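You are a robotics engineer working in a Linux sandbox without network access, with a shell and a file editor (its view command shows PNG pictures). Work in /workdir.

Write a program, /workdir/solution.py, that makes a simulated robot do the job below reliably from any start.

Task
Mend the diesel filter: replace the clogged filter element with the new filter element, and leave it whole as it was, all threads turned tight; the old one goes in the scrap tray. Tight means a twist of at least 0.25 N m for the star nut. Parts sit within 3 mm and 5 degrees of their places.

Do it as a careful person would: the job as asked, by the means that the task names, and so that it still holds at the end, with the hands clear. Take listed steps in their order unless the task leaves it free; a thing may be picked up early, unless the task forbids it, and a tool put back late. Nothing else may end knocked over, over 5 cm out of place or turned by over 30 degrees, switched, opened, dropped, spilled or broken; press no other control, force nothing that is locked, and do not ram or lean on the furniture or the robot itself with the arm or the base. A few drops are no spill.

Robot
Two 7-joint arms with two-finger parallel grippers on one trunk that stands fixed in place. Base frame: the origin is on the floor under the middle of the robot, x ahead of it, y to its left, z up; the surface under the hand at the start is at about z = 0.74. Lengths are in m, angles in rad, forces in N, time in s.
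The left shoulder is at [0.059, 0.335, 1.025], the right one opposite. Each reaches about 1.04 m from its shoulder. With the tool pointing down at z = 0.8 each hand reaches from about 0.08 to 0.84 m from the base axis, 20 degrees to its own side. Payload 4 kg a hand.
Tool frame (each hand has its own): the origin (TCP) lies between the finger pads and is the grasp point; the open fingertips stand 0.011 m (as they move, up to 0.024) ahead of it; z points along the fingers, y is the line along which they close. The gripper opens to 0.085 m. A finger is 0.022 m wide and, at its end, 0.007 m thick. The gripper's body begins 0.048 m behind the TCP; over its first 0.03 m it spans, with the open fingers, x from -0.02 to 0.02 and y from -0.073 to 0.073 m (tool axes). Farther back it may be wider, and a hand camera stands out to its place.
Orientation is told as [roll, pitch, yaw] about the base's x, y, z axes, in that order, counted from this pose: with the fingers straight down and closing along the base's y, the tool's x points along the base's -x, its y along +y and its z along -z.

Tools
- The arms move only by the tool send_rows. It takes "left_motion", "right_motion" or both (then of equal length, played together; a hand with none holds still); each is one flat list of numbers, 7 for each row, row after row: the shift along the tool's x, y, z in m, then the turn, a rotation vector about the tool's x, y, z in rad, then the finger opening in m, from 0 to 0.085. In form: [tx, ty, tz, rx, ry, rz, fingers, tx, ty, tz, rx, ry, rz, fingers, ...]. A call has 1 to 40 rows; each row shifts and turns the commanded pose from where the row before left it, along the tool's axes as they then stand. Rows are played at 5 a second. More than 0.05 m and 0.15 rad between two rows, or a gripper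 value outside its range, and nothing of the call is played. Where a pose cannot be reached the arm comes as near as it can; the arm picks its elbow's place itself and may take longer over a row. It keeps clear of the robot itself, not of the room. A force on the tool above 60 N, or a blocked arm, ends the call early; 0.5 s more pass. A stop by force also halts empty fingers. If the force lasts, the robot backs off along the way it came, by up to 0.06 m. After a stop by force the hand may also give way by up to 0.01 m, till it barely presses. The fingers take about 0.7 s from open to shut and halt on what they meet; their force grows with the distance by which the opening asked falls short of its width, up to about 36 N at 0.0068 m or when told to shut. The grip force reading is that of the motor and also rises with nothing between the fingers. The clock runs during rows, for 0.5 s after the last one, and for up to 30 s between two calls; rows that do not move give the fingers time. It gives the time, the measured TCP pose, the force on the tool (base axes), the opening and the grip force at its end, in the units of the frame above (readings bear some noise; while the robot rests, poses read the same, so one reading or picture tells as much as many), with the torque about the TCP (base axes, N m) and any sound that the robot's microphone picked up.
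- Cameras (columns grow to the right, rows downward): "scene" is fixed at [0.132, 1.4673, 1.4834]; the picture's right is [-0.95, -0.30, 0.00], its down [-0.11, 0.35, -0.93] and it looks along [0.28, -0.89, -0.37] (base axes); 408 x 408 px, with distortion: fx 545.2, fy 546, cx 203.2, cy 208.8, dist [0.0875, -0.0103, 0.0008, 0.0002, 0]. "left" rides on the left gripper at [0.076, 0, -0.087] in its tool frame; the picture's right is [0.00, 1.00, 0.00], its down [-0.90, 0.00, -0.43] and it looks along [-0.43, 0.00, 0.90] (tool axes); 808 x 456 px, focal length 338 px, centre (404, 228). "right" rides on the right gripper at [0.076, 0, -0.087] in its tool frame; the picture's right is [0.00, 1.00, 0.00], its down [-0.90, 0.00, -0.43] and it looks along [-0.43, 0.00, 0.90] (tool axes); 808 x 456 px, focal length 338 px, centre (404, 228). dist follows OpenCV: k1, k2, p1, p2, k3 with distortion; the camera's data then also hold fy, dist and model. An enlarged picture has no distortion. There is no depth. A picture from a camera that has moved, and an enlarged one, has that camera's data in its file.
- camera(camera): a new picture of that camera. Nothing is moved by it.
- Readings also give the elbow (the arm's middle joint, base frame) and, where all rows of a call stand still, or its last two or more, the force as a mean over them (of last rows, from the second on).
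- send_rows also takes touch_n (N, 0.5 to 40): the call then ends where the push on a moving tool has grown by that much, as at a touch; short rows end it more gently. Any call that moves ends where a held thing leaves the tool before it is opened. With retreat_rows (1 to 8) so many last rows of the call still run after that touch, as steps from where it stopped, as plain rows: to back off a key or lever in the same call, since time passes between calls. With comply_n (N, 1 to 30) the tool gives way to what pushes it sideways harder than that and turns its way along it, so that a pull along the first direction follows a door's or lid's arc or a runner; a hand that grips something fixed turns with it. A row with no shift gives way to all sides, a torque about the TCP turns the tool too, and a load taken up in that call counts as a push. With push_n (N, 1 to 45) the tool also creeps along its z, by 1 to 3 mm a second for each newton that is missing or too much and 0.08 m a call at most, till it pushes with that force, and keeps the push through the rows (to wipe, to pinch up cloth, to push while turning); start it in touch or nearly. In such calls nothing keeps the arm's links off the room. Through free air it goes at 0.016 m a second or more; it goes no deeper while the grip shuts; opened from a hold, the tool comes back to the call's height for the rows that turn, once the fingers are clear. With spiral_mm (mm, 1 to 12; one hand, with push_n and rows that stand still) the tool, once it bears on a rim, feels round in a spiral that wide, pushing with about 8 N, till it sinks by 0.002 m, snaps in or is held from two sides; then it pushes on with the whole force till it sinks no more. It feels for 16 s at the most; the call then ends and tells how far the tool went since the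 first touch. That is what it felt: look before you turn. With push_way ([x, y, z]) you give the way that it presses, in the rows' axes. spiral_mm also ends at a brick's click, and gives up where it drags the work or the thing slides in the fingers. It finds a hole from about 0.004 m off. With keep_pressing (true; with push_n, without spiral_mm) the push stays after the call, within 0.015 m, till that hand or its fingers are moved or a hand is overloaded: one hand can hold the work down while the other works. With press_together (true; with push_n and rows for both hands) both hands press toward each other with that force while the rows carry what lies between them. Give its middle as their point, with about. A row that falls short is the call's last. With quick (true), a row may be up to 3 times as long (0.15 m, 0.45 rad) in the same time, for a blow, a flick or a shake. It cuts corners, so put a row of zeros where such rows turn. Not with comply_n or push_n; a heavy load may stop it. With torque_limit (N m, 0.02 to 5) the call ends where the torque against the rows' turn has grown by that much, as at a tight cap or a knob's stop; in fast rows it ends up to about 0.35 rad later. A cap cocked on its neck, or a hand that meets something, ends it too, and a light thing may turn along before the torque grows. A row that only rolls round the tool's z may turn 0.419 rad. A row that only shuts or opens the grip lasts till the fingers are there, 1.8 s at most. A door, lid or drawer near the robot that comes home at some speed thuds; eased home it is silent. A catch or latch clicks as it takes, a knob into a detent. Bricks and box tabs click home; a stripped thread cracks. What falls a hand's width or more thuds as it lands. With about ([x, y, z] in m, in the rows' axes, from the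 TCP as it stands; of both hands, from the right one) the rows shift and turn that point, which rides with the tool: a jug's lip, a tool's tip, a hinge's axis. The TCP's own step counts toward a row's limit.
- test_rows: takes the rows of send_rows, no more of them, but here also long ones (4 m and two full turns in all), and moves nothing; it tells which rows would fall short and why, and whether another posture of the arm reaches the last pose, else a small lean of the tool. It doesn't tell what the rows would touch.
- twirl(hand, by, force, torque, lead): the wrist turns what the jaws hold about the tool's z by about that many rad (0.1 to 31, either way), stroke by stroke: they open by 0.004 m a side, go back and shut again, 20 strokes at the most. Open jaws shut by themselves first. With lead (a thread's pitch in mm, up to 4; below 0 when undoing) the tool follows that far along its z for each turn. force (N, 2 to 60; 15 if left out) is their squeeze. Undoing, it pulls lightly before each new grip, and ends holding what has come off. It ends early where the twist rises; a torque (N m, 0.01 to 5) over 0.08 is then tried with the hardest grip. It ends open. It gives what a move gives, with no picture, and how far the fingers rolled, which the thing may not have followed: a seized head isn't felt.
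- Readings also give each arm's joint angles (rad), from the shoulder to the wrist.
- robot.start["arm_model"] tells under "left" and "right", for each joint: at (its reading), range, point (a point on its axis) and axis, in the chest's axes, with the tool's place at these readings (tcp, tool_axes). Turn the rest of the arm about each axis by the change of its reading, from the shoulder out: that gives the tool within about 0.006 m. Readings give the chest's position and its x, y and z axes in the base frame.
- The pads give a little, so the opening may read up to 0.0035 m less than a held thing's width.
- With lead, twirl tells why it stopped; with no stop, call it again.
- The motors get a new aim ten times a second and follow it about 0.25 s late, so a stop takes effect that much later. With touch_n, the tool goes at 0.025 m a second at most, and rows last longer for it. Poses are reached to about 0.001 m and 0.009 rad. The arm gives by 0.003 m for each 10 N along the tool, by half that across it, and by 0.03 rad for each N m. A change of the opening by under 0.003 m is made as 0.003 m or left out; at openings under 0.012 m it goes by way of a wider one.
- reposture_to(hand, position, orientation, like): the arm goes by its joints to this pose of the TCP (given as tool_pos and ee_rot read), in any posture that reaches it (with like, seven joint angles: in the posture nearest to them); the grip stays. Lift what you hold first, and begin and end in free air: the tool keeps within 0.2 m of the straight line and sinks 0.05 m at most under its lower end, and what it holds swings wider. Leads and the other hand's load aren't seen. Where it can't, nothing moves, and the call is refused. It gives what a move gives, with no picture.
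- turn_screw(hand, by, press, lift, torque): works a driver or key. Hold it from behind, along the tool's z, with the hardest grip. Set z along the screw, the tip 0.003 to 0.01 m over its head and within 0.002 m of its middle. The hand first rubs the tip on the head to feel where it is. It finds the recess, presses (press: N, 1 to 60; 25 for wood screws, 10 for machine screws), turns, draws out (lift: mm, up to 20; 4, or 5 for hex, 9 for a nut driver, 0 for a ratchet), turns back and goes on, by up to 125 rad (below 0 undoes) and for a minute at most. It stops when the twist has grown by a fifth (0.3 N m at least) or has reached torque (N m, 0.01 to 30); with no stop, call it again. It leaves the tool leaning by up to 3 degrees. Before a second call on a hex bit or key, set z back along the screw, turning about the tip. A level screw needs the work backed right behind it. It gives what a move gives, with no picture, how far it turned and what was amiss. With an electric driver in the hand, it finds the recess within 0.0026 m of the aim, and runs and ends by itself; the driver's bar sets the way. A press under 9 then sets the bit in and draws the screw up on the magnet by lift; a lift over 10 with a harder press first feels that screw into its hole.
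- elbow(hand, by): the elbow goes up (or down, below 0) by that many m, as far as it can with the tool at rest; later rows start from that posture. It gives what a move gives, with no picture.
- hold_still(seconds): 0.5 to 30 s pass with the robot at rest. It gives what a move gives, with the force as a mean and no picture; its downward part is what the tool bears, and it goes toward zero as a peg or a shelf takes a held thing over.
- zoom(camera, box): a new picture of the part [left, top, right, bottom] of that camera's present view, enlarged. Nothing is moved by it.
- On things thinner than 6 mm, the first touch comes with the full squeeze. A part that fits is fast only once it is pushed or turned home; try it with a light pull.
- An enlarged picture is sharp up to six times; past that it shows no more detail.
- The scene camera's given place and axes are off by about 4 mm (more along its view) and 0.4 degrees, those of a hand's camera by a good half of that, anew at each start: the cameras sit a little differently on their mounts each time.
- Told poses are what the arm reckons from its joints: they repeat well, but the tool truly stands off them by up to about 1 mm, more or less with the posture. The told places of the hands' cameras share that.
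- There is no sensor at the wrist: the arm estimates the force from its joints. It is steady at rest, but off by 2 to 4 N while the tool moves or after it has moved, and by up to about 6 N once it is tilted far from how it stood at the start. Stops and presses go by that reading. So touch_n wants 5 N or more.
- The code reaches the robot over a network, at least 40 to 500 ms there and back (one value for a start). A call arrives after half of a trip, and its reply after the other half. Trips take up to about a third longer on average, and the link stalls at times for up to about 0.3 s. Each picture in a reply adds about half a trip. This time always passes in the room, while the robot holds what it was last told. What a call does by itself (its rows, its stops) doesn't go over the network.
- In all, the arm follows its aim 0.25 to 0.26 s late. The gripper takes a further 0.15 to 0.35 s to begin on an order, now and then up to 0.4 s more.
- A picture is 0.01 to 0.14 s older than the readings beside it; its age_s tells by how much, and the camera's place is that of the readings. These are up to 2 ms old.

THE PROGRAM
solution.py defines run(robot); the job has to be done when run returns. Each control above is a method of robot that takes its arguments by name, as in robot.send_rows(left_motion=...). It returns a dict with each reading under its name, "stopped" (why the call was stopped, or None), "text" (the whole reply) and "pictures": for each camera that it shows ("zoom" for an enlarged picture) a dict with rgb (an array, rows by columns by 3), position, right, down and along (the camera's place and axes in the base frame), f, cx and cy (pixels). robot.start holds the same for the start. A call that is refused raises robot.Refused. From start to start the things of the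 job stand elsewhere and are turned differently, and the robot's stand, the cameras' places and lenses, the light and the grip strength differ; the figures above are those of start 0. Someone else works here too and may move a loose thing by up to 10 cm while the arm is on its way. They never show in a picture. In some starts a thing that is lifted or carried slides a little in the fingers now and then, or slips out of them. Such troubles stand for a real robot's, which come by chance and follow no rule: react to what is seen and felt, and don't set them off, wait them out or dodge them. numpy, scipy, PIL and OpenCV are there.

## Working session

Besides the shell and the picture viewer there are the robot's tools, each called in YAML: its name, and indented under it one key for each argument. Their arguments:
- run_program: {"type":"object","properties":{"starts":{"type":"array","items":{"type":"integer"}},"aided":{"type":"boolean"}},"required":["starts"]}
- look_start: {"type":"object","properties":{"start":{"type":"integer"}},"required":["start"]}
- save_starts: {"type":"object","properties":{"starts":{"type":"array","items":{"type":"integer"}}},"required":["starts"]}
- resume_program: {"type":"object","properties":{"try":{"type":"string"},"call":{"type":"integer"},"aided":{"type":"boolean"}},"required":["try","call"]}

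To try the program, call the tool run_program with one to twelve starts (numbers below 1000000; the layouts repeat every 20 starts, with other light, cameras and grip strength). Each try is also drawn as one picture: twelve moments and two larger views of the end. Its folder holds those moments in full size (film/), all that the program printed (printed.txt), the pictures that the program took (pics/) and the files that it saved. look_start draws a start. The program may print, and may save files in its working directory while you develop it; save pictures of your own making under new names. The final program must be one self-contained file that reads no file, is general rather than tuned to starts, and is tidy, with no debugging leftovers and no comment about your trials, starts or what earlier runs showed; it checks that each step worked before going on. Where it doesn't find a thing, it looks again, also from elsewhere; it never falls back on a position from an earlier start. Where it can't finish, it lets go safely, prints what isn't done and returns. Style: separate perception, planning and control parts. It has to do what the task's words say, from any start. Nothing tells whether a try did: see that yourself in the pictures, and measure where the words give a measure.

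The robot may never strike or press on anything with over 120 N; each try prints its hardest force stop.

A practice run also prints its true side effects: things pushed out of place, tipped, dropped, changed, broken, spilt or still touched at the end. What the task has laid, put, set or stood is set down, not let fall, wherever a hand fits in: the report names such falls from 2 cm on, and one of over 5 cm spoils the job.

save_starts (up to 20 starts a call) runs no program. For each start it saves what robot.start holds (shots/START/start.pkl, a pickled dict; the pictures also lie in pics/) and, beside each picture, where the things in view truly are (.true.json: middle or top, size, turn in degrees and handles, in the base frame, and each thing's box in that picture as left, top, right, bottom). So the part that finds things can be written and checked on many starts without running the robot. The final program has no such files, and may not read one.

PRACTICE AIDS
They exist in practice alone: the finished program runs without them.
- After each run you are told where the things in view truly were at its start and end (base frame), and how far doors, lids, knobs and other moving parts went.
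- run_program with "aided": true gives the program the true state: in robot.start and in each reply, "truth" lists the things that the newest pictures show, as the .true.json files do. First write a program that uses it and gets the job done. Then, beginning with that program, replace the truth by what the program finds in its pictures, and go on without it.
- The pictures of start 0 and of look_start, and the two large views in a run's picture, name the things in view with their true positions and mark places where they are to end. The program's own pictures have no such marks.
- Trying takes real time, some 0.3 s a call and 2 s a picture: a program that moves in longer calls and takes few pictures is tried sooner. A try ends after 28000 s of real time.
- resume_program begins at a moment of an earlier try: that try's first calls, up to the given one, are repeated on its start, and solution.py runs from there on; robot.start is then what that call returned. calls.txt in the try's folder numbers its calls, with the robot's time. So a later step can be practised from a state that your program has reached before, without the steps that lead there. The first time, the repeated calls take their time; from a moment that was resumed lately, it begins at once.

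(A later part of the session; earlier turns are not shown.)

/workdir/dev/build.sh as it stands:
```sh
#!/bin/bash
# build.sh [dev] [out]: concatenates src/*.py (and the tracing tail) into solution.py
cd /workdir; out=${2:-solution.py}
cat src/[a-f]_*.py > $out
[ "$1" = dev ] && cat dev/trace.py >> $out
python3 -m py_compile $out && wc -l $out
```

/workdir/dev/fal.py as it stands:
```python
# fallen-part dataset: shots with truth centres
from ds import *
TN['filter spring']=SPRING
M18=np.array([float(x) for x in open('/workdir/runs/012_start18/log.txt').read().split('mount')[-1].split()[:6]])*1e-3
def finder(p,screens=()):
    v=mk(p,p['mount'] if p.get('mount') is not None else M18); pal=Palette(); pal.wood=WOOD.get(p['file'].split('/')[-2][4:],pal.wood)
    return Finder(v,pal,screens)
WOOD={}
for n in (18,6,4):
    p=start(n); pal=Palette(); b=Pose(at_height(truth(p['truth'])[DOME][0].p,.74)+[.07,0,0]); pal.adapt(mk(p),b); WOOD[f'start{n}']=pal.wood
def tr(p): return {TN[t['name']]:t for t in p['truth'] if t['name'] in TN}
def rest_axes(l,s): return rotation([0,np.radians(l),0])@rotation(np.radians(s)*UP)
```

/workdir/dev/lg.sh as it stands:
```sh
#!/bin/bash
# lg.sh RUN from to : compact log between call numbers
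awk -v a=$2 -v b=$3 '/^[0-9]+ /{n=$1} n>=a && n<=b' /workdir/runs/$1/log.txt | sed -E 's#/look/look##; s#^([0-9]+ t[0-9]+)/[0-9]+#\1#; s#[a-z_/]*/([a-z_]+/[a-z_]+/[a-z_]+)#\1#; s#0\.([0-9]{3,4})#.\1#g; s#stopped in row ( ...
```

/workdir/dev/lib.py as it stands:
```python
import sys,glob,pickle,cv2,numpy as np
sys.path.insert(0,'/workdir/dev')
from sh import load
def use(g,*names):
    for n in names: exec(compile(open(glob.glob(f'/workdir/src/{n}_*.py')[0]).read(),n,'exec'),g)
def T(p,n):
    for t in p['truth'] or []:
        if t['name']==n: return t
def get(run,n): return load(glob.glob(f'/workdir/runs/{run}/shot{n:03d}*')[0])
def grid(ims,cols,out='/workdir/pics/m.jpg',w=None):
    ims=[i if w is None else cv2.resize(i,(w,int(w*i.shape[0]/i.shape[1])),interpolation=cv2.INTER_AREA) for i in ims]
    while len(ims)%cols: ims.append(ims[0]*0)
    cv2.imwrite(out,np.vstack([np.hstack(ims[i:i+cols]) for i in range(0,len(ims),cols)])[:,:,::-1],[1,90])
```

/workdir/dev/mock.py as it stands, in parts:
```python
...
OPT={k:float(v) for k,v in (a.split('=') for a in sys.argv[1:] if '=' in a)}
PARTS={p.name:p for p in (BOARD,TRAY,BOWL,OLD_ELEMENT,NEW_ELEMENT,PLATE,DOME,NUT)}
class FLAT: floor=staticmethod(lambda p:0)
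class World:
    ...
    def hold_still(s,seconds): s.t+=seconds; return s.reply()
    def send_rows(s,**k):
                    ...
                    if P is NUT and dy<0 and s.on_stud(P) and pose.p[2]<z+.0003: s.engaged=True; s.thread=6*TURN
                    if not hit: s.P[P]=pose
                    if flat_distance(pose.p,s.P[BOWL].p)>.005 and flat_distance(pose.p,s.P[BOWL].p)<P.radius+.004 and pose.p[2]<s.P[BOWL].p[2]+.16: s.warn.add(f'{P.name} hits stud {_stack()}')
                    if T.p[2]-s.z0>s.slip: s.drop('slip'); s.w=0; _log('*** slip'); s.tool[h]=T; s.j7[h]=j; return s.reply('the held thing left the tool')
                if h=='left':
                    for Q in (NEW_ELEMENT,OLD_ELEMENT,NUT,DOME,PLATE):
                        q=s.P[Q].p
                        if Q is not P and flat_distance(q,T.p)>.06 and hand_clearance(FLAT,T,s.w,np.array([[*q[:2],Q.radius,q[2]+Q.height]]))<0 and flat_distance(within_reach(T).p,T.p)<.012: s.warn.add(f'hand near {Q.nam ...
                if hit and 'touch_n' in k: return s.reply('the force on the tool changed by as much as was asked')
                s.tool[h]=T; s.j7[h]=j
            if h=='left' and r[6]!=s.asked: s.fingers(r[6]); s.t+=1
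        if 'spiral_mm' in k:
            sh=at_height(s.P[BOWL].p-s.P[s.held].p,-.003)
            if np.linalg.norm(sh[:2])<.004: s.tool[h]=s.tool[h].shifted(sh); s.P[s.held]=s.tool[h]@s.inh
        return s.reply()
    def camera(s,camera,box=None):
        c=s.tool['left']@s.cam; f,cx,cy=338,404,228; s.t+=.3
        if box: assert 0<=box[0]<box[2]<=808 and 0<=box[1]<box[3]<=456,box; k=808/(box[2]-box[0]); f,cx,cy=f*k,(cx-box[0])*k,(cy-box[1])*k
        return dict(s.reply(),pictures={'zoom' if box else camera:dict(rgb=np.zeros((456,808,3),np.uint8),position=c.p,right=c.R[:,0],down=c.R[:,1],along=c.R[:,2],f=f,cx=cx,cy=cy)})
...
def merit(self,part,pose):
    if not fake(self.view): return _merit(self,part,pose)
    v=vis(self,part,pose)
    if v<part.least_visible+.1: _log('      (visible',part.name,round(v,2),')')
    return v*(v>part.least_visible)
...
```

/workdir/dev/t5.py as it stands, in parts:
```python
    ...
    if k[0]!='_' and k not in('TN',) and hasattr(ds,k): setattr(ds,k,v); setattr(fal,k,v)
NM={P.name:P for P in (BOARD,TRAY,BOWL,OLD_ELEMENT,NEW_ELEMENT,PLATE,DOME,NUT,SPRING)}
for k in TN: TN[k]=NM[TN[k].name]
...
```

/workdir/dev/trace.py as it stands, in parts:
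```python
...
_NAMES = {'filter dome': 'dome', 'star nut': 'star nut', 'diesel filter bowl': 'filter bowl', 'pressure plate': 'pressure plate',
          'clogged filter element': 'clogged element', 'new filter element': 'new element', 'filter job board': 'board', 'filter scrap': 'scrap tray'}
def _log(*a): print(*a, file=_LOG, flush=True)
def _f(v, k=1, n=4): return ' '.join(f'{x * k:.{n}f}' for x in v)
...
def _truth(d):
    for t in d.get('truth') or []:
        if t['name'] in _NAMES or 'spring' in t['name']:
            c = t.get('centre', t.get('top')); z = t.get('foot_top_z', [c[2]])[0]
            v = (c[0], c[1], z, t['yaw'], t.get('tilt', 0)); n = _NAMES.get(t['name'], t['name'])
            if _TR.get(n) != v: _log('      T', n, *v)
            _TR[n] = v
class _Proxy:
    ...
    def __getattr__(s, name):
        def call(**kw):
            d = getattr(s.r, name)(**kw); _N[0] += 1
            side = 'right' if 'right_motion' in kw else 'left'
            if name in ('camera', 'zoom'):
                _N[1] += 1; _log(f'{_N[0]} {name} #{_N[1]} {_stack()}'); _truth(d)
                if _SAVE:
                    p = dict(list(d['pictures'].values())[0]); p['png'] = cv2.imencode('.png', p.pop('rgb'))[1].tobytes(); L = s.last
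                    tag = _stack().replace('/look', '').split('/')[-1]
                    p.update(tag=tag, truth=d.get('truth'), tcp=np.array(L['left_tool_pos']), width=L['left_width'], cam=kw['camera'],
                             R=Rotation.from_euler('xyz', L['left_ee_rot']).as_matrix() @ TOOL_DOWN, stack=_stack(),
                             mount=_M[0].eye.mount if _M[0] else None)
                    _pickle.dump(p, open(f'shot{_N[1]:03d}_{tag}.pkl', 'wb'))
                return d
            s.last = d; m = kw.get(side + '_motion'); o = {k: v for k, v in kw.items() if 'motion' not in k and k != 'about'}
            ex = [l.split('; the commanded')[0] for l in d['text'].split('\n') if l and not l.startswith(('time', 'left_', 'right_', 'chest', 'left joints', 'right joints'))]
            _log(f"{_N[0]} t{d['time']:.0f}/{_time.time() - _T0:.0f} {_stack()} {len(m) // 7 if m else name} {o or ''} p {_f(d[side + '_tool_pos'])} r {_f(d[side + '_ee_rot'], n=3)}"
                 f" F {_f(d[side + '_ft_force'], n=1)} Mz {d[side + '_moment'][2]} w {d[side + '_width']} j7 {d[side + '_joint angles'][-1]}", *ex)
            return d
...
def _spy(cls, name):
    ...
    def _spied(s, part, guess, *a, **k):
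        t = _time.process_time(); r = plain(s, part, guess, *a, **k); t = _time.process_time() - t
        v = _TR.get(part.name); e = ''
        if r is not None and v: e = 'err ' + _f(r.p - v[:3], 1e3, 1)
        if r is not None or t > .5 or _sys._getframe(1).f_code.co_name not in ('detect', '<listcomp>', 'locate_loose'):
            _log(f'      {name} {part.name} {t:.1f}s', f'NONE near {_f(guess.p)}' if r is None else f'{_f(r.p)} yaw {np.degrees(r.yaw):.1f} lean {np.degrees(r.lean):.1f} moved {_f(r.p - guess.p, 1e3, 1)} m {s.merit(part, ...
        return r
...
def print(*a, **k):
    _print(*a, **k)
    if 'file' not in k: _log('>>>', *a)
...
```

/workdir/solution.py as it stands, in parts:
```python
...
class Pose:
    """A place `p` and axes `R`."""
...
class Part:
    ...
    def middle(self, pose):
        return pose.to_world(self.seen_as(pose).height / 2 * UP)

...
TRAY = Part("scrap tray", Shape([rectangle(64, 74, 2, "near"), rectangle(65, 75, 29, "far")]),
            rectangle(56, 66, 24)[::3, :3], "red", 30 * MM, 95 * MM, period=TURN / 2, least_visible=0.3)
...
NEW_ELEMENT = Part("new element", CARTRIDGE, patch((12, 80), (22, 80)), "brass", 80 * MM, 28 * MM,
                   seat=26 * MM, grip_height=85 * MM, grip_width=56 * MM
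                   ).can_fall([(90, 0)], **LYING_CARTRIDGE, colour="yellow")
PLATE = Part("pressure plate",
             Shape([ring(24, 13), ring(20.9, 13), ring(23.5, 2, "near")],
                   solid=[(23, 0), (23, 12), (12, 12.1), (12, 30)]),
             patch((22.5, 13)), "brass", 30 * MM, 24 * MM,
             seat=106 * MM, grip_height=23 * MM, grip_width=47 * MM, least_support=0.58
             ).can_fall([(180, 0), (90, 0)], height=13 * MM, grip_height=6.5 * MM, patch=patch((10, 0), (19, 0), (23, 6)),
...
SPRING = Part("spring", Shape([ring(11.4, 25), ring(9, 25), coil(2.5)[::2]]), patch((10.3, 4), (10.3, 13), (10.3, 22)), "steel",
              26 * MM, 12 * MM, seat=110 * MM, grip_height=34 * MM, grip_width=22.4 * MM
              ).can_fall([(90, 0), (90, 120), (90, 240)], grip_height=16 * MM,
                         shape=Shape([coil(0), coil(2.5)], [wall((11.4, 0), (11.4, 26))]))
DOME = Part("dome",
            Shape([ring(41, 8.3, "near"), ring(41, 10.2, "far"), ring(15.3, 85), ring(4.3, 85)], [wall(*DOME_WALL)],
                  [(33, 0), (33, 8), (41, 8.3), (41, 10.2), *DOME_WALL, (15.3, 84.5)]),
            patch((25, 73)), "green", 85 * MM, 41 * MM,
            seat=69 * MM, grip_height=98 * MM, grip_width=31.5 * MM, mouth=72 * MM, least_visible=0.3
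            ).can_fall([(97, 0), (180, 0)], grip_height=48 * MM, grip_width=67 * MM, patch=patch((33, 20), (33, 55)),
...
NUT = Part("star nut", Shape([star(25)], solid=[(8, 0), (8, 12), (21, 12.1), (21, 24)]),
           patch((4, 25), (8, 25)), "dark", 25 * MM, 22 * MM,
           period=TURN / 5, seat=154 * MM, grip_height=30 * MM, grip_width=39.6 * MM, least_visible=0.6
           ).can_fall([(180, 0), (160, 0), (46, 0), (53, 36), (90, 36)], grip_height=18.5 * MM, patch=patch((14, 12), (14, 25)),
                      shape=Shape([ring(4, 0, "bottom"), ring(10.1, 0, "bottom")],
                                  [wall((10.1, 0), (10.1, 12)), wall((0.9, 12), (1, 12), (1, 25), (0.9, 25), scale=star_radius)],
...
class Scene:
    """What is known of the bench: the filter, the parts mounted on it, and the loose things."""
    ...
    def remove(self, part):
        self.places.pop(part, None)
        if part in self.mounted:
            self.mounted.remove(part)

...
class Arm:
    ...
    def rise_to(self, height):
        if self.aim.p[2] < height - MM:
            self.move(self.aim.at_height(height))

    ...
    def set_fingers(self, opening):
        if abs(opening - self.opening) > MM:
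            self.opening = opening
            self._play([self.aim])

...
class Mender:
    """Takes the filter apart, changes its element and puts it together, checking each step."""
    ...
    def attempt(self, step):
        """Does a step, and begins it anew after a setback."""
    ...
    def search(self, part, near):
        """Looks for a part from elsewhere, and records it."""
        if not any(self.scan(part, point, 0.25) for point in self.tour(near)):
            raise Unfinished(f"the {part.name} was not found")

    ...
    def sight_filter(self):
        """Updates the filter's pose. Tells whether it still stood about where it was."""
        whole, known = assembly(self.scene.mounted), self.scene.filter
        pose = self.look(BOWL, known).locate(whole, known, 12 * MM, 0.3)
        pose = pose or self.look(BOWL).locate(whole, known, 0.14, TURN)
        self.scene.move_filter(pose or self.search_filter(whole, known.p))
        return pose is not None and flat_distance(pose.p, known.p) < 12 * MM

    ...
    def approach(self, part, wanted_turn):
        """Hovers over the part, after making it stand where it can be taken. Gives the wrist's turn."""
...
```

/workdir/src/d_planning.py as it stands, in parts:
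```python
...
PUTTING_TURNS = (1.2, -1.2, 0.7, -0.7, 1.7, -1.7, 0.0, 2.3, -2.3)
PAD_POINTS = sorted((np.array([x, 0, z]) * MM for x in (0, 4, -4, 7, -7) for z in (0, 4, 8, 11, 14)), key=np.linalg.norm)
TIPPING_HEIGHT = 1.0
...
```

```bash
cd /workdir && sed -i 's/for x in (0, 4, -4, 7, -7) for z in (0, 4, 8, 11, 14))/for x in (0, 4, -4, 8, -8) for z in (0, 4, 8, 12, 15))/' src/d_planning.py && cd dev && python3 t6.py; cd ..; for r in 014 015 016 017; do tail -1 runs/${r}_start18/calls.txt | cut -c1-150; done; tail -2 runs/018_start6/calls.txt | cut -c1-150; dev/lg.sh 018_start6 165 176 150
```

```text
new element 90 0 29/30 0.02s lean left [ 0.  2. 90.] typical [ 0.    0.45 -1.12  0.    0.    5.  ] [ 0.    0.45 -1.12  0.    0.    5.  ]
dome 97 0 30/30 0.01s lean left [ 0. 13. 45.] typical [28.25 -0.   -1.2   0.    0.    5.  ] [45.43 -0.15  0.75  0.    0.    6.  ]
dome 180 0 30/30 0.06s lean left [68. 68. 77.] typical [68.27  0.75 -1.2   0.    0.    5.  ] [68.27  0.75 -1.2   0.    0.    5.  ]
pressure plate 180 0 30/30 0.67s lean left [68. 68. 77.] typical [68.27  0.75 -1.2   8.   15.    4.  ] [68.27  0.75 -1.2   8.   15.    4.  ]
pressure plate 90 0 30/30 0.09s lean left [ 0.  6. 38.] typical [29.84 -0.15 -1.2   0.    4.    4.  ] [12.65 -0.6   0.75 -0.   15.    3.  ]
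spring 90 0 24/30 0.13s lean left [ 0.  4. 38.] typical [ 0.    0.45 -1.12 -0.   15.    5.  ] [ 4.06  0.3  -1.2  -0.   15.    4.  ]
star nut 180 0 29/30 0.66s lean left [68. 68. 68.] typical [68.27 -1.2   0.75 -8.   15.    3.  ] [68.27 -1.2   0.75 -8.   15.    3.  ]
star nut 160 0 30/30 0.49s lean left [53. 64. 85.] typical [83.65  0.6  -1.2   4.   12.    4.  ] [84.79  0.75 -1.2   0.   12.    4.  ]
star nut 46 0 23/30 0.05s lean left [0. 0. 3.] typical [ 0.  -0.3  0.5  0.   8.   9. ] [ 0.  -0.3  0.5  0.   8.   9. ]
star nut 53 36 30/30 0.03s lean left [0. 0. 0.] typical [ 0.    0.15 -0.78 -4.    4.    5.  ] [ 0.   -0.3   0.63  4.    4.    5.  ]
star nut 90 36 29/30 0.03s lean left [ 0. 16. 56.] typical [ 0.    0.45 -1.12 -0.    4.    5.  ] [ 0.    0.45 -1.12 -0.    4.    5.  ]
202 458.9 s zoom
197 437.0 s zoom
207 463.3 s zoom
202 444.0 s zoom
203 456.5 s camera
204 459.1 s send_rows
165 t369 pick/grasp/move 6  p .3744 .1527 .8688 r 2.613 F -0.8 0.2 1.2 Mz -0.09 w .0536 j7 .283
166 t372 grasp/lower_to/feel 8 {'touch_n': 6.0} p .3740 .1531 .8391 r 2.613 F -2.1 -0.2 0.3 Mz -0.02 w .0536 j7 .323
167 zoom #47 pick/grasp/glance
  locate dome 0.1s .3741 .1520 .7397 yaw 3.2 lean 0.0 moved 0.3 0.2 -1.7 m 0.76 err 0.1 1.0 -0.3
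168 t374 pick/grasp/move 2  p .3744 .1528 .8370 r 2.613 F -0.1 0.5 0.7 Mz -0.04 w .0536 j7 .326
169 t375 grasp/shut_on/set_fingers 1  p .3744 .1526 .8373 r 2.613 F -0.7 -0.2 0.8 Mz -0.05 w .0316 j7 .326
170 t377 start_on_stud/pick/move 4  p .3745 .1527 .8580 r 2.611 F -0.4 -0.4 -1.2 Mz -0.09 w .0316 j7 .293
171 t379 carry/travel/move 11  p .3747 .1527 .9943 r 2.613 F -1.9 0.2 -1.3 Mz -0.1 w 0.0 j7 .131 STOP4 the held thing left the tool
>>> Trying again: a part slipped out of the fingers.
172 t381 regroup/set_fingers 1  p .3748 .1528 .9946 r 2.613 F -1.4 0.1 -0.8 Mz -0.09 w .0853 j7 .131
173 t383 regroup/wait hold_still {'seconds': 1.0} p .3748 .1528 .9947 r 2.613 F -1.4 0.2 -0.8 Mz -0.09 w .0853 j7 .131
174 t384 tour/travel/move 4  p .3744 .1521 1.0806 r 2.613 F -1.6 -1.3 -1.0 Mz -0.12 w .0853 j7 .086
175 camera #48 regroup/search
  T dome .425 .056 .727 56.0 85
  T star nut .395 .017 0.74 42.0 0
176 t388 tour/travel/move 12  p .3746 .1524 1.0301 r 1.114 F -0.5 -0.4 -0.1 Mz 0.07 w .0853 j7 1.564
```

```bash
cd /workdir && cat > dev/h1.py <<'E'

# ---- harness: resume in a drop experiment of start 18 and stand all parts up ----
def _run(robot):
    d = dict(robot.hold_still(seconds=.5)); d['pictures'] = robot.camera(camera='left')['pictures']; robot.start = d
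    m = Mender(robot); m.eye.mount = np.array(MOUNT) * 1e-3; m.eye.palette.wood = np.array(WOOD)
    sc = m.scene = Scene(Pose([.585, .07, .752])); sc.board = Pose([.655, .07, .74]); sc.places[TRAY] = Pose([.585, -.195, .752])
    for P in (PLATE, DOME, NUT): sc.remove(P)
    m.arm.set_fingers(.085); m.arm.rise_to(1.0); m.sight_filter()
    for P, near in PARTS:
        try: m.search(P, np.array([*near, .75]))
        except Unfinished as e: print('X', e)
    for P, near in PARTS:
        try:
            if P in sc.places: m.attempt(lambda: m.approach(P, 0.0)); print('standing', P.name, sc.places[P].p.round(3))
        except Unfinished as e: print('X', e)
E
python3 - <<'E' > /tmp/consts.py
import sys; sys.path.insert(0,'/workdir/dev')
from fal import *
print('MOUNT =',list(np.round(M18*1e3,1).tolist())); print('WOOD =',WOOD['start18'].round(3).tolist())
E
cp /tmp/consts.py dev/consts18.py
python3 - <<'E'
s=open('/workdir/dev/trace.py').read()
s=s.replace("            s.last = d; m =","            if name == 'test_rows': _log(f'{_N[0]} test_rows', d['text'][:160].replace(chr(10), ' ')); return d\n            s.last = d; m =")
s=s.replace("v = (c[0], c[1], z, t['yaw'], t.get('tilt', 0))","v = (c[0], c[1], z if t.get('tilt', 0) < 9 else c[2], t['yaw'], t.get('tilt', 0))").replace("'filter scrap': 'scrap tray'}","'filter scrap': 'scrap tray', 'filter spring': 'spring'}")
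s=s.replace("e = 'err ' + _f(r.p - v[:3], 1e3, 1)","e = 'err ' + _f((r.p if v[4] < 9 else part.middle(r)) - v[:3], 1e3, 1)")
s=s.replace("if r is not None or t > .5 or","if r is not None or t > 3 or").replace("{s.merit(part, r):.2f}","{s.merit(part, r):.0f}")
open('/workdir/dev/trace.py','w').write(s)
s=open('/workdir/dev/mock.py').read()
s=s.replace("OLD_ELEMENT,NEW_ELEMENT,PLATE,DOME,NUT)}","OLD_ELEMENT,NEW_ELEMENT,PLATE,DOME,NUT,SPRING)}",1); open('/workdir/dev/mock.py','w').write(s)
E
dev/build.sh dev; cat dev/consts18.py dev/h1.py >> solution.py; echo "PARTS = [(DOME, (.55, .25)), (NEW_ELEMENT, (.55, .15)), (PLATE, (.45, .1)), (NUT, (.5, .1)), (SPRING, (.4, .1))]" >> solution.py; cat dev/consts18.py; python3 -m py_compile solution.py
```

```text
1823 solution.py
MOUNT = [3.7, 0.4, -3.7, 2.0, -3.3, 9.2]
WOOD = [0.20999999344348907, -0.3709999918937683]
```

resume_program:
  try: "016_start18"
  call: 205
  aided: true

```text
start 18: the program ran to its end; ended at 846 s after 164 calls; force stops 0; side effects: none; picture: runs/020_start18/film.png
truly, at the start (base frame, m): new filter element middle [0.589, 0.23, 0.792], turned 152.0 degrees; filter dome middle [0.585, 0.07, 0.863], turned -90.0 degrees; star nut middle [0.585, 0.069, 0.918], turned -90.0 degrees; filter scrap top [0.585, -0.195, 0.756], turned -90.0 degrees; diesel filter bowl middle [0.585, 0.07, 0.834], turned -90.0 degrees; filter job board middle [0.655, 0.07, 0.746], turned -90.0 degrees
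truly, at the end (base frame, m): new filter element middle [0.614, 0.264, 0.792], turned -38.0 degrees; pressure plate middle [0.39, -0.016, 0.746], turned 70.0 degrees; filter spring middle [0.533, 0.215, 0.765], turned -161.0 degrees; filter dome middle [0.393, 0.15, 0.782], turned 5.0 degrees; star nut middle [0.445, 0.05, 0.752], turned 40.0 degrees; clogged filter element middle [0.585, 0.07, 0.818], turned -90.0 degrees; filter scrap top [0.585, -0.195, 0.756], turned -90.0 degrees; diesel filter bowl middle [0.585, 0.07, 0.834], turned -90.0 degrees; filter job board middle [0.655, 0.07, 0.746], turned -90.0 degrees; diesel filter leaflet middle [0.935, 0.07, 0.873], turned -90.0 degrees
standing dome [0.393 0.15  0.741]
standing new element [0.613 0.265 0.75 ]
standing pressure plate [ 0.389 -0.016  0.74 ]
standing star nut [0.444 0.05  0.742]
standing spring [0.532 0.216 0.749]
```

```bash
cd /workdir; grep -E "^ +T |stand_up/(travel|lower|move|shut|set_f)|lower_round|test_rows|>>>" runs/020_start18/log.txt | sed -E 's#[a-z_/]*stand_up/##; s#0\.([0-9]{3,4})#.\1#g; s#stopped in row ([0-9]+) \(left hand\): #STOP\1 #; s#the force on the tool changed by as much as was asked#touch#; s#\(the readings are from after the stop\)##; s#^ +#  #; s#\{.touch_n.: 6.0\}##' | cut -c1-150
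```

```text
  T new element 0.52 .251 0.78 2.0 90
  T dome 0.64 .353 .789 149.0 97
  T star nut .515 .187 .767 -144.0 52
  T scrap tray .585 -.195 .756 -90.0 0
  T filter bowl .585 0.07 .752 -90.0 0
  T board .655 0.07 0.74 -90.0 0
  T pressure plate .448 .031 .746 -17.0 180
  T spring .287 .066 .752 3.0 90
  T clogged element .585 0.07 .778 -90.0 0
30 test_rows every row is in reach
31 test_rows every row is in reach
32 t521/674 set_fingers 1  p .6189 .3017 .9744 r .000 -.003 3.084 F 1.8 -1.9 0.8 Mz 0.04 w .0852 j7 -.403
33 t527/677 travel/move 26  p .6373 .3479 .8463 r -.002 -.447 1.194 F 0.5 -1.2 2.3 Mz 0.12 w .0852 j7 .979
34 t531/680 lower_round/lower_to/feel 15  p .6376 .3474 .7863 r -.002 -.447 1.194 F -0.9 -0.6 2.5 Mz -0.02 w .0852 j7 .899
35 t533/682 shut_on/set_fingers 1  p .6375 .3474 .7864 r -.002 -.447 1.195 F -1.0 -0.6 2.5 Mz -0.01 w .066 j7 .897
36 t535/685 move 4  p .6371 .3480 .8061 r -.002 -.445 1.196 F 1.6 -0.3 0.2 Mz 0.11 w .066 j7 .925
37 t545/695 travel/move 40  p .3948 .1509 .9733 r .012 1.201 -2.433 F -1.7 -3.0 1.1 Mz 0.32 w .066 j7 -2.864
38 t547/697 travel/move 7  p .3953 .1503 .8141 r .010 1.199 -2.435 F 1.2 -2.2 1.3 Mz 0.63 w .066 j7 -3.06
39 t550/700 lower_to/feel 12  p .3949 .1514 .7900 r .010 1.201 -2.433 F 0.4 -3.1 3.0 Mz 0.42 w .066 j7 -3.065 STOP11 touch
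  T dome .393 0.15 0.74 5.0 0
>>> standing dome [.393 0.15  .741]
59 test_rows every row is in reach
60 test_rows every row is in reach
61 t590/735 travel/move 14  p .5199 .2396 .8398 r .002 -.300 1.590 F -0.7 -1.0 3.2 Mz 0.1 w .0784 j7 1.203
62 t594/737 lower_round/lower_to/feel 16  p .5199 .2395 .7800 r .000 -.300 1.590 F -0.5 -1.0 2.7 Mz 0.03 w .0784 j7 1.196
63 t597/740 shut_on/set_fingers 1  p .5201 .2395 .7804 r .000 -.300 1.588 F -0.4 -1.0 2.8 Mz 0.02 w .0552 j7 1.196
64 t598/742 move 4  p .5203 .2398 .8003 r .000 -.300 1.588 F 1.0 -0.9 -0.2 Mz -0.01 w .0552 j7 1.199
65 t605/748 travel/move 28  p .6147 .2598 .8293 r -.004 1.196 1.805 F -1.2 -3.8 -4.0 Mz 0.31 w .0552 j7 2.616
66 t608/751 lower_to/feel 12  p .6148 .2605 .8062 r -.004 1.197 1.805 F -2.6 -2.8 -3.5 Mz 0.42 w .0552 j7 2.648 STOP11 touch
  T new element .614 .264 .792 -38.0 180
>>> standing new element [.613 .265 0.75 ]
84 test_rows every row is in reach
85 test_rows every row is in reach
86 t646/783 travel/move 29  p .4461 .0293 .8258 r .004 -.749 .501 F -0.5 -2.2 2.2 Mz 0.27 w .0692 j7 .815
87 t650/786 lower_round/lower_to/feel 16  p .4462 .0296 .7655 r .004 -.749 .501 F 1.4 -1.7 2.7 Mz 0.37 w .0692 j7 .696
88 t652/787 shut_on/set_fingers 1  p .4461 .0296 .7657 r .004 -.749 .501 F 1.5 -1.9 2.5 Mz 0.4 w .0464 j7 .698
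89 t654/789 move 4  p .4467 .0294 .7859 r .003 -.747 .501 F 0.3 -1.9 4.1 Mz 0.34 w .0464 j7 .738
90 t663/802 travel/move 40  p .3996 -.0083 1.0011 r .010 .927 -3.140 F -1.3 -0.8 0.2 Mz 0.27 w .0464 j7 -1.421
91 t669/810 travel/move 14  p .3918 -.0153 .7870 r .014 1.194 -2.709 F -2.1 -3.4 2.9 Mz 0.39 w .0464 j7 -2.735
92 t673/814 lower_to/feel 12  p .3919 -.0152 .7598 r .014 1.196 -2.709 F -1.6 -2.7 5.4 Mz 0.34 w .0464 j7 -2.766 STOP12 touch
  T pressure plate 0.39 -.016 0.74 70.0 0
>>> standing pressure plate [ .389 -.016  0.74 ]
110 test_rows every row is in reach
111 test_rows every row is in reach
112 t716/845 travel/move 15  p .5157 .1826 .8396 r -.002 .304 -1.649 F 0.4 -1.5 1.9 Mz 0.15 w .0624 j7 -1.963
113 t720/847 lower_round/lower_to/feel 15  p .5153 .1826 .7801 r -.002 .302 -1.649 F 0.9 -3.3 1.4 Mz 0.13 w .0624 j7 -1.979
114 t722/849 shut_on/set_fingers 1  p .5154 .1825 .7804 r -.002 .302 -1.649 F 1.0 -3.3 1.7 Mz 0.14 w .0416 j7 -1.979
115 t724/851 move 4  p .5144 .1829 .8002 r -.002 .302 -1.649 F 1.2 -0.5 0.5 Mz 0.01 w .0416 j7 -1.972
116 t732/858 travel/move 40  p .4416 .0422 .9700 r .000 -.616 1.309 F 1.9 0.2 3.4 Mz 0.14 w .0416 j7 .682
117 t735/859 travel/move 7  p .4424 .0427 .7900 r .002 -.614 1.309 F 0.6 -0.8 2.2 Mz 0.16 w .0416 j7 .476
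118 t738/861 lower_to/feel 12  p .4424 .0426 .7649 r .002 -.614 1.309 F 1.8 0.8 2.5 Mz 0.35 w .0416 j7 .454 STOP11 touch
  T star nut .445 0.05 0.74 40.0 0
>>> standing star nut [.444 0.05  .742]
146 test_rows every row is in reach
147 test_rows every row is in reach
148 t803/917 travel/move 35  p .2869 .0585 .8219 r .009 1.052 -1.534 F 1.5 -0.4 2.5 Mz 0.28 w .0444 j7 -2.742
149 t807/919 lower_round/lower_to/feel 16  p .2871 .0583 .7620 r .010 1.051 -1.534 F 0.1 -1.0 2.7 Mz 0.35 w .0444 j7 -2.777
150 t808/921 shut_on/set_fingers 1  p .2871 .0584 .7619 r .009 1.051 -1.534 F 0.0 -0.9 2.8 Mz 0.35 w .0224 j7 -2.777
151 t810/922 move 3  p .2869 .0586 .7819 r .009 1.051 -1.534 F 1.1 -1.6 1.2 Mz 0.21 w .0224 j7 -2.766
152 t819/933 travel/move 40  p .4969 .1879 .9997 r .000 -.216 1.693 F 0.4 -1.6 2.7 Mz -0.02 w .0224 j7 .827
153 t822/937 travel/move 13  p .5305 .2091 .8029 r -.002 -.421 1.204 F 1.5 -1.5 3.1 Mz 0.16 w .0224 j7 .833
154 t825/941 lower_to/feel 12  p .5307 .2082 .7785 r .000 -.421 1.204 F 1.2 -2.1 3.9 Mz 0.23 w .0224 j7 .794 STOP11 touch
  T spring .533 .215 .765 -161.0 180
>>> standing spring [.532 .216 .749]
```

View /workdir/runs/020_start18/film.png

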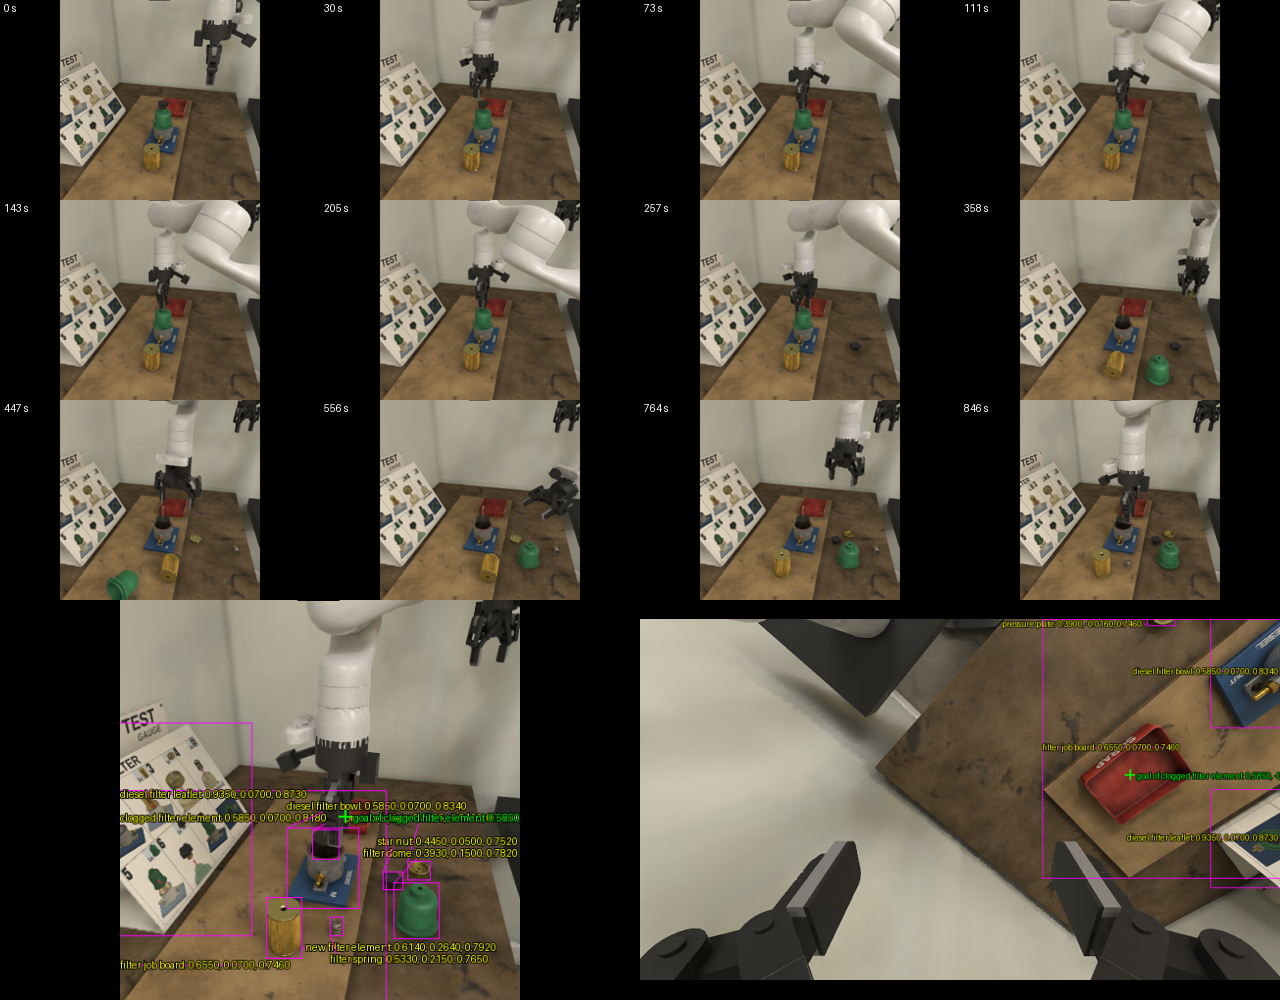

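```bash
cd /workdir && grep -E "camera|zoom|locate" runs/020_start18/log.txt | sed -E 's#[a-z_/]*/([a-z_]+/[a-z_]+)/look/look#\1#; s#0\.([0-9]{3,4})#.\1#g; s#^ +locate# #; s# moved [-0-9. ]* m # m#; s# yaw [-0-9.]*##' | awk '/^[0-9]/{printf "\n%s",$0; next}{printf " |%s",$0}' | sed -E 's/ (star|pressure|new) / /g; s/ +/ /g; s/ [0-9.]+s [-.0-9]+ [-.0-9]+ [-.0-9]+//g' | cut -c1-260 | tail -52
```

```text
10 zoom #6 search/scan/look/look | dome lean 97.3 m38 err -0.0 0.3 -2.2
12 camera #7 search/scan/look/look | element lean 91.6 m78 err 0.6 1.5 0.2
13 zoom #8 search/scan/look/look | element lean 89.1 m79 err 0.5 1.2 0.5
15 camera #9 search/scan/look/look | plate lean 0.0 m30 err 0.2 1.0 11.6 | plate lean 173.1 m48 err 0.1 1.1 5.0
16 zoom #10 search/scan/look/look | plate lean 3.9 m26 err -0.4 0.8 8.5 | plate lean 172.2 m50 err -0.8 0.7 2.9
18 camera #11 search/scan/look/look | nut lean 0.0 m15 err 1.2 -4.5 -2.5 | nut lean 51.7 m33 err 1.7 1.2 -0.2 | nut lean 53.0 m21 err 1.3 1.6 -0.5
19 zoom #12 search/scan/look/look | nut lean 0.0 m9 err 1.4 -6.0 0.8 | nut lean 51.3 m36 err 0.6 0.8 -0.5 | nut lean 51.2 m34 err 0.7 0.6 0.3
21 camera #13 search/scan/look/look | spring lean 11.9 m18 err 0.1 -1.1 -0.4 | spring lean 92.3 m23 err -5.1 0.3 -2.0 | spring lean 91.2 m24 err -4.7 -1.3 -1.5 | spring lean 85.0 m25 err -4.0 -0.4 0.1
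22 zoom #14 search/scan/look/look | spring lean 96.8 m31 err -0.4 -0.7 -3.2 | spring lean 89.8 m24 err 1.3 0.9 -1.4 | spring lean 85.8 m26 err 1.8 -0.1 1.4
25 zoom #15 sight/glance | dome lean 97.5 m56 err -0.6 0.3 -1.2
27 camera #16 stand_up/free_spot
29 zoom #17 sight/glance | dome lean 97.4 m54 err -0.5 0.5 -1.4
44 camera #18 search/scan | dome lean 0.0 m93 err -0.1 0.0 2.8
45 zoom #19 search/scan | dome lean 0.0 m89 err -0.4 0.1 2.4
46 zoom #20 sight/glance | plate lean 172.7 m38 err -1.3 1.2 5.6
47 zoom #21 sight/glance | nut lean 51.1 m38 err -0.0 -0.0 0.3
48 zoom #22 sight/glance | spring lean 94.8 m20 err -0.2 -1.4 -2.8
51 zoom #23 sight/glance | dome lean 0.0 m95 err -0.3 0.2 1.1
54 zoom #24 sight/glance | element lean 88.8 m59 err 0.1 1.1 0.4
56 camera #25 stand_up/free_spot
58 zoom #26 sight/glance | element lean 88.8 m58 err -0.1 1.1 0.5
71 camera #27 search/scan | element lean 0.0 m47 err -0.8 1.3 -2.3
72 zoom #28 search/scan | element lean 0.0 m55 err -1.1 1.2 -2.1
73 zoom #29 sight/glance | nut lean 52.5 m40 err -1.6 1.2 -2.1
76 zoom #30 sight/glance | element lean 0.0 m72 err -1.1 1.3 -1.7
79 zoom #31 sight/glance | plate lean 178.2 m50 err 0.0 0.2 5.2
81 camera #32 stand_up/free_spot
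83 zoom #33 sight/glance | plate lean 178.6 m50 err 0.2 0.3 4.7
97 camera #34 search/scan | plate lean 0.0 m82 err -0.2 0.8 1.0 | plate lean 176.8 m50 err -0.5 1.3 14.9
98 zoom #35 search/scan | plate lean 0.0 m67 err -0.6 0.8 0.1 | plate lean 177.1 m39 err 0.1 0.2 17.0
99 zoom #36 sight/glance | spring lean 94.3 m28 err -1.0 4.9 -3.4
102 zoom #37 sight/glance | plate lean 0.0 m64 err -1.0 0.3 -0.3
105 zoom #38 sight/glance | nut lean 52.2 m37 err 0.4 0.5 -1.4
107 camera #39 stand_up/free_spot
109 zoom #40 sight/glance | nut lean 52.2 m38 err 0.5 0.6 -1.5
123 camera #41 search/scan | nut lean 0.0 m21 err -0.7 0.1 0.7 | nut lean 42.3 m12 err -199.4 13.7 8.0 | nut lean 89.7 m44 err 104.0 18.7 43.5
124 zoom #42 search/scan
126 camera #43 search/scan | nut lean 0.0 m27 err -1.5 -0.2 0.6 | nut lean 168.2 m18 err 137.7 -23.6 47.5 | nut lean 45.9 m7 err 130.9 -14.2 29.7 | nut lean 55.6 m17 err 114.1 -23.4 31.2
127 zoom #44 search/scan | nut lean 0.0 m22 err -1.7 0.1 1.7
128 zoom #45 sight/glance | dome lean 0.0 m107 err -0.0 0.8 0.4
129 zoom #46 sight/glance | plate lean 0.0 m64 err -1.4 1.2 0.1
132 zoom #47 sight/glance | nut lean 0.0 m26 err -1.5 -0.1 1.7
135 zoom #48 sight/glance | spring lean 87.5 m14 err -1.1 3.4 -4.1
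137 zoom #49 sight/glance | spring lean 90.2 m18 err -0.8 -1.6 -4.8
139 zoom #50 sight/glance | spring lean 89.6 m19 err -1.0 -2.8 -4.5
141 zoom #51 sight/glance | spring lean 90.0 m31 err -0.4 0.5 -4.4
143 camera #52 stand_up/free_spot
145 zoom #53 sight/glance | spring lean 84.3 m21 err -0.5 3.3 -4.2
159 camera #54 search/scan | spring lean 0.0 m14 err -2.6 1.7 -0.6 | spring lean 98.5 m10 err 2.9 -144.8 7.4 | spring lean 77.4 m9 err 3.9 -140.5 12.0
160 zoom #55 search/scan | spring lean 0.0 m19 err -1.1 2.0 -1.1
161 zoom #56 sight/glance | element lean 0.0 m76 err -1.0 0.8 -0.6
164 zoom #57 sight/glance | spring lean 0.0 m19 err -1.3 1.1 -3.5
```

```bash
cd /workdir && dev/build.sh dev; cat dev/consts18.py dev/h1.py >> solution.py; echo "PARTS = [(NEW_ELEMENT, (.55, .15)), (PLATE, (.45, .1)), (NUT, (.5, .1)), (DOME, (.45, .2))]" >> solution.py
```

```text
1823 solution.py
```

resume_program:
  try: "015_start18"
  call: 195
  aided: true

```text
start 18: the program ran to its end; ended at 654 s after 101 calls; force stops 0; side effects: none; picture: runs/021_start18/film.png
truly, at the start (base frame, m): new filter element middle [0.589, 0.23, 0.792], turned 152.0 degrees; filter dome middle [0.585, 0.07, 0.863], turned -90.0 degrees; star nut middle [0.585, 0.069, 0.918], turned -90.0 degrees; filter scrap top [0.585, -0.195, 0.756], turned -90.0 degrees; diesel filter bowl middle [0.585, 0.07, 0.834], turned -90.0 degrees; filter job board middle [0.655, 0.07, 0.746], turned -90.0 degrees
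truly, at the end (base frame, m): new filter element middle [0.583, 0.249, 0.792], turned 74.0 degrees; pressure plate middle [0.409, 0.012, 0.746], turned -135.0 degrees; filter dome middle [0.403, 0.221, 0.782], turned 23.0 degrees; star nut middle [0.479, 0.117, 0.759], turned -32.0 degrees; clogged filter element middle [0.585, 0.07, 0.818], turned -90.0 degrees; filter scrap top [0.585, -0.195, 0.756], turned -90.0 degrees; diesel filter bowl middle [0.585, 0.07, 0.834], turned -90.0 degrees; filter job board middle [0.655, 0.07, 0.746], turned -90.0 degrees
standing new element [0.582 0.249 0.752]
standing pressure plate [0.409 0.012 0.739]
X the star nut lies where the hand can't take it
standing dome [0.403 0.222 0.741]
```

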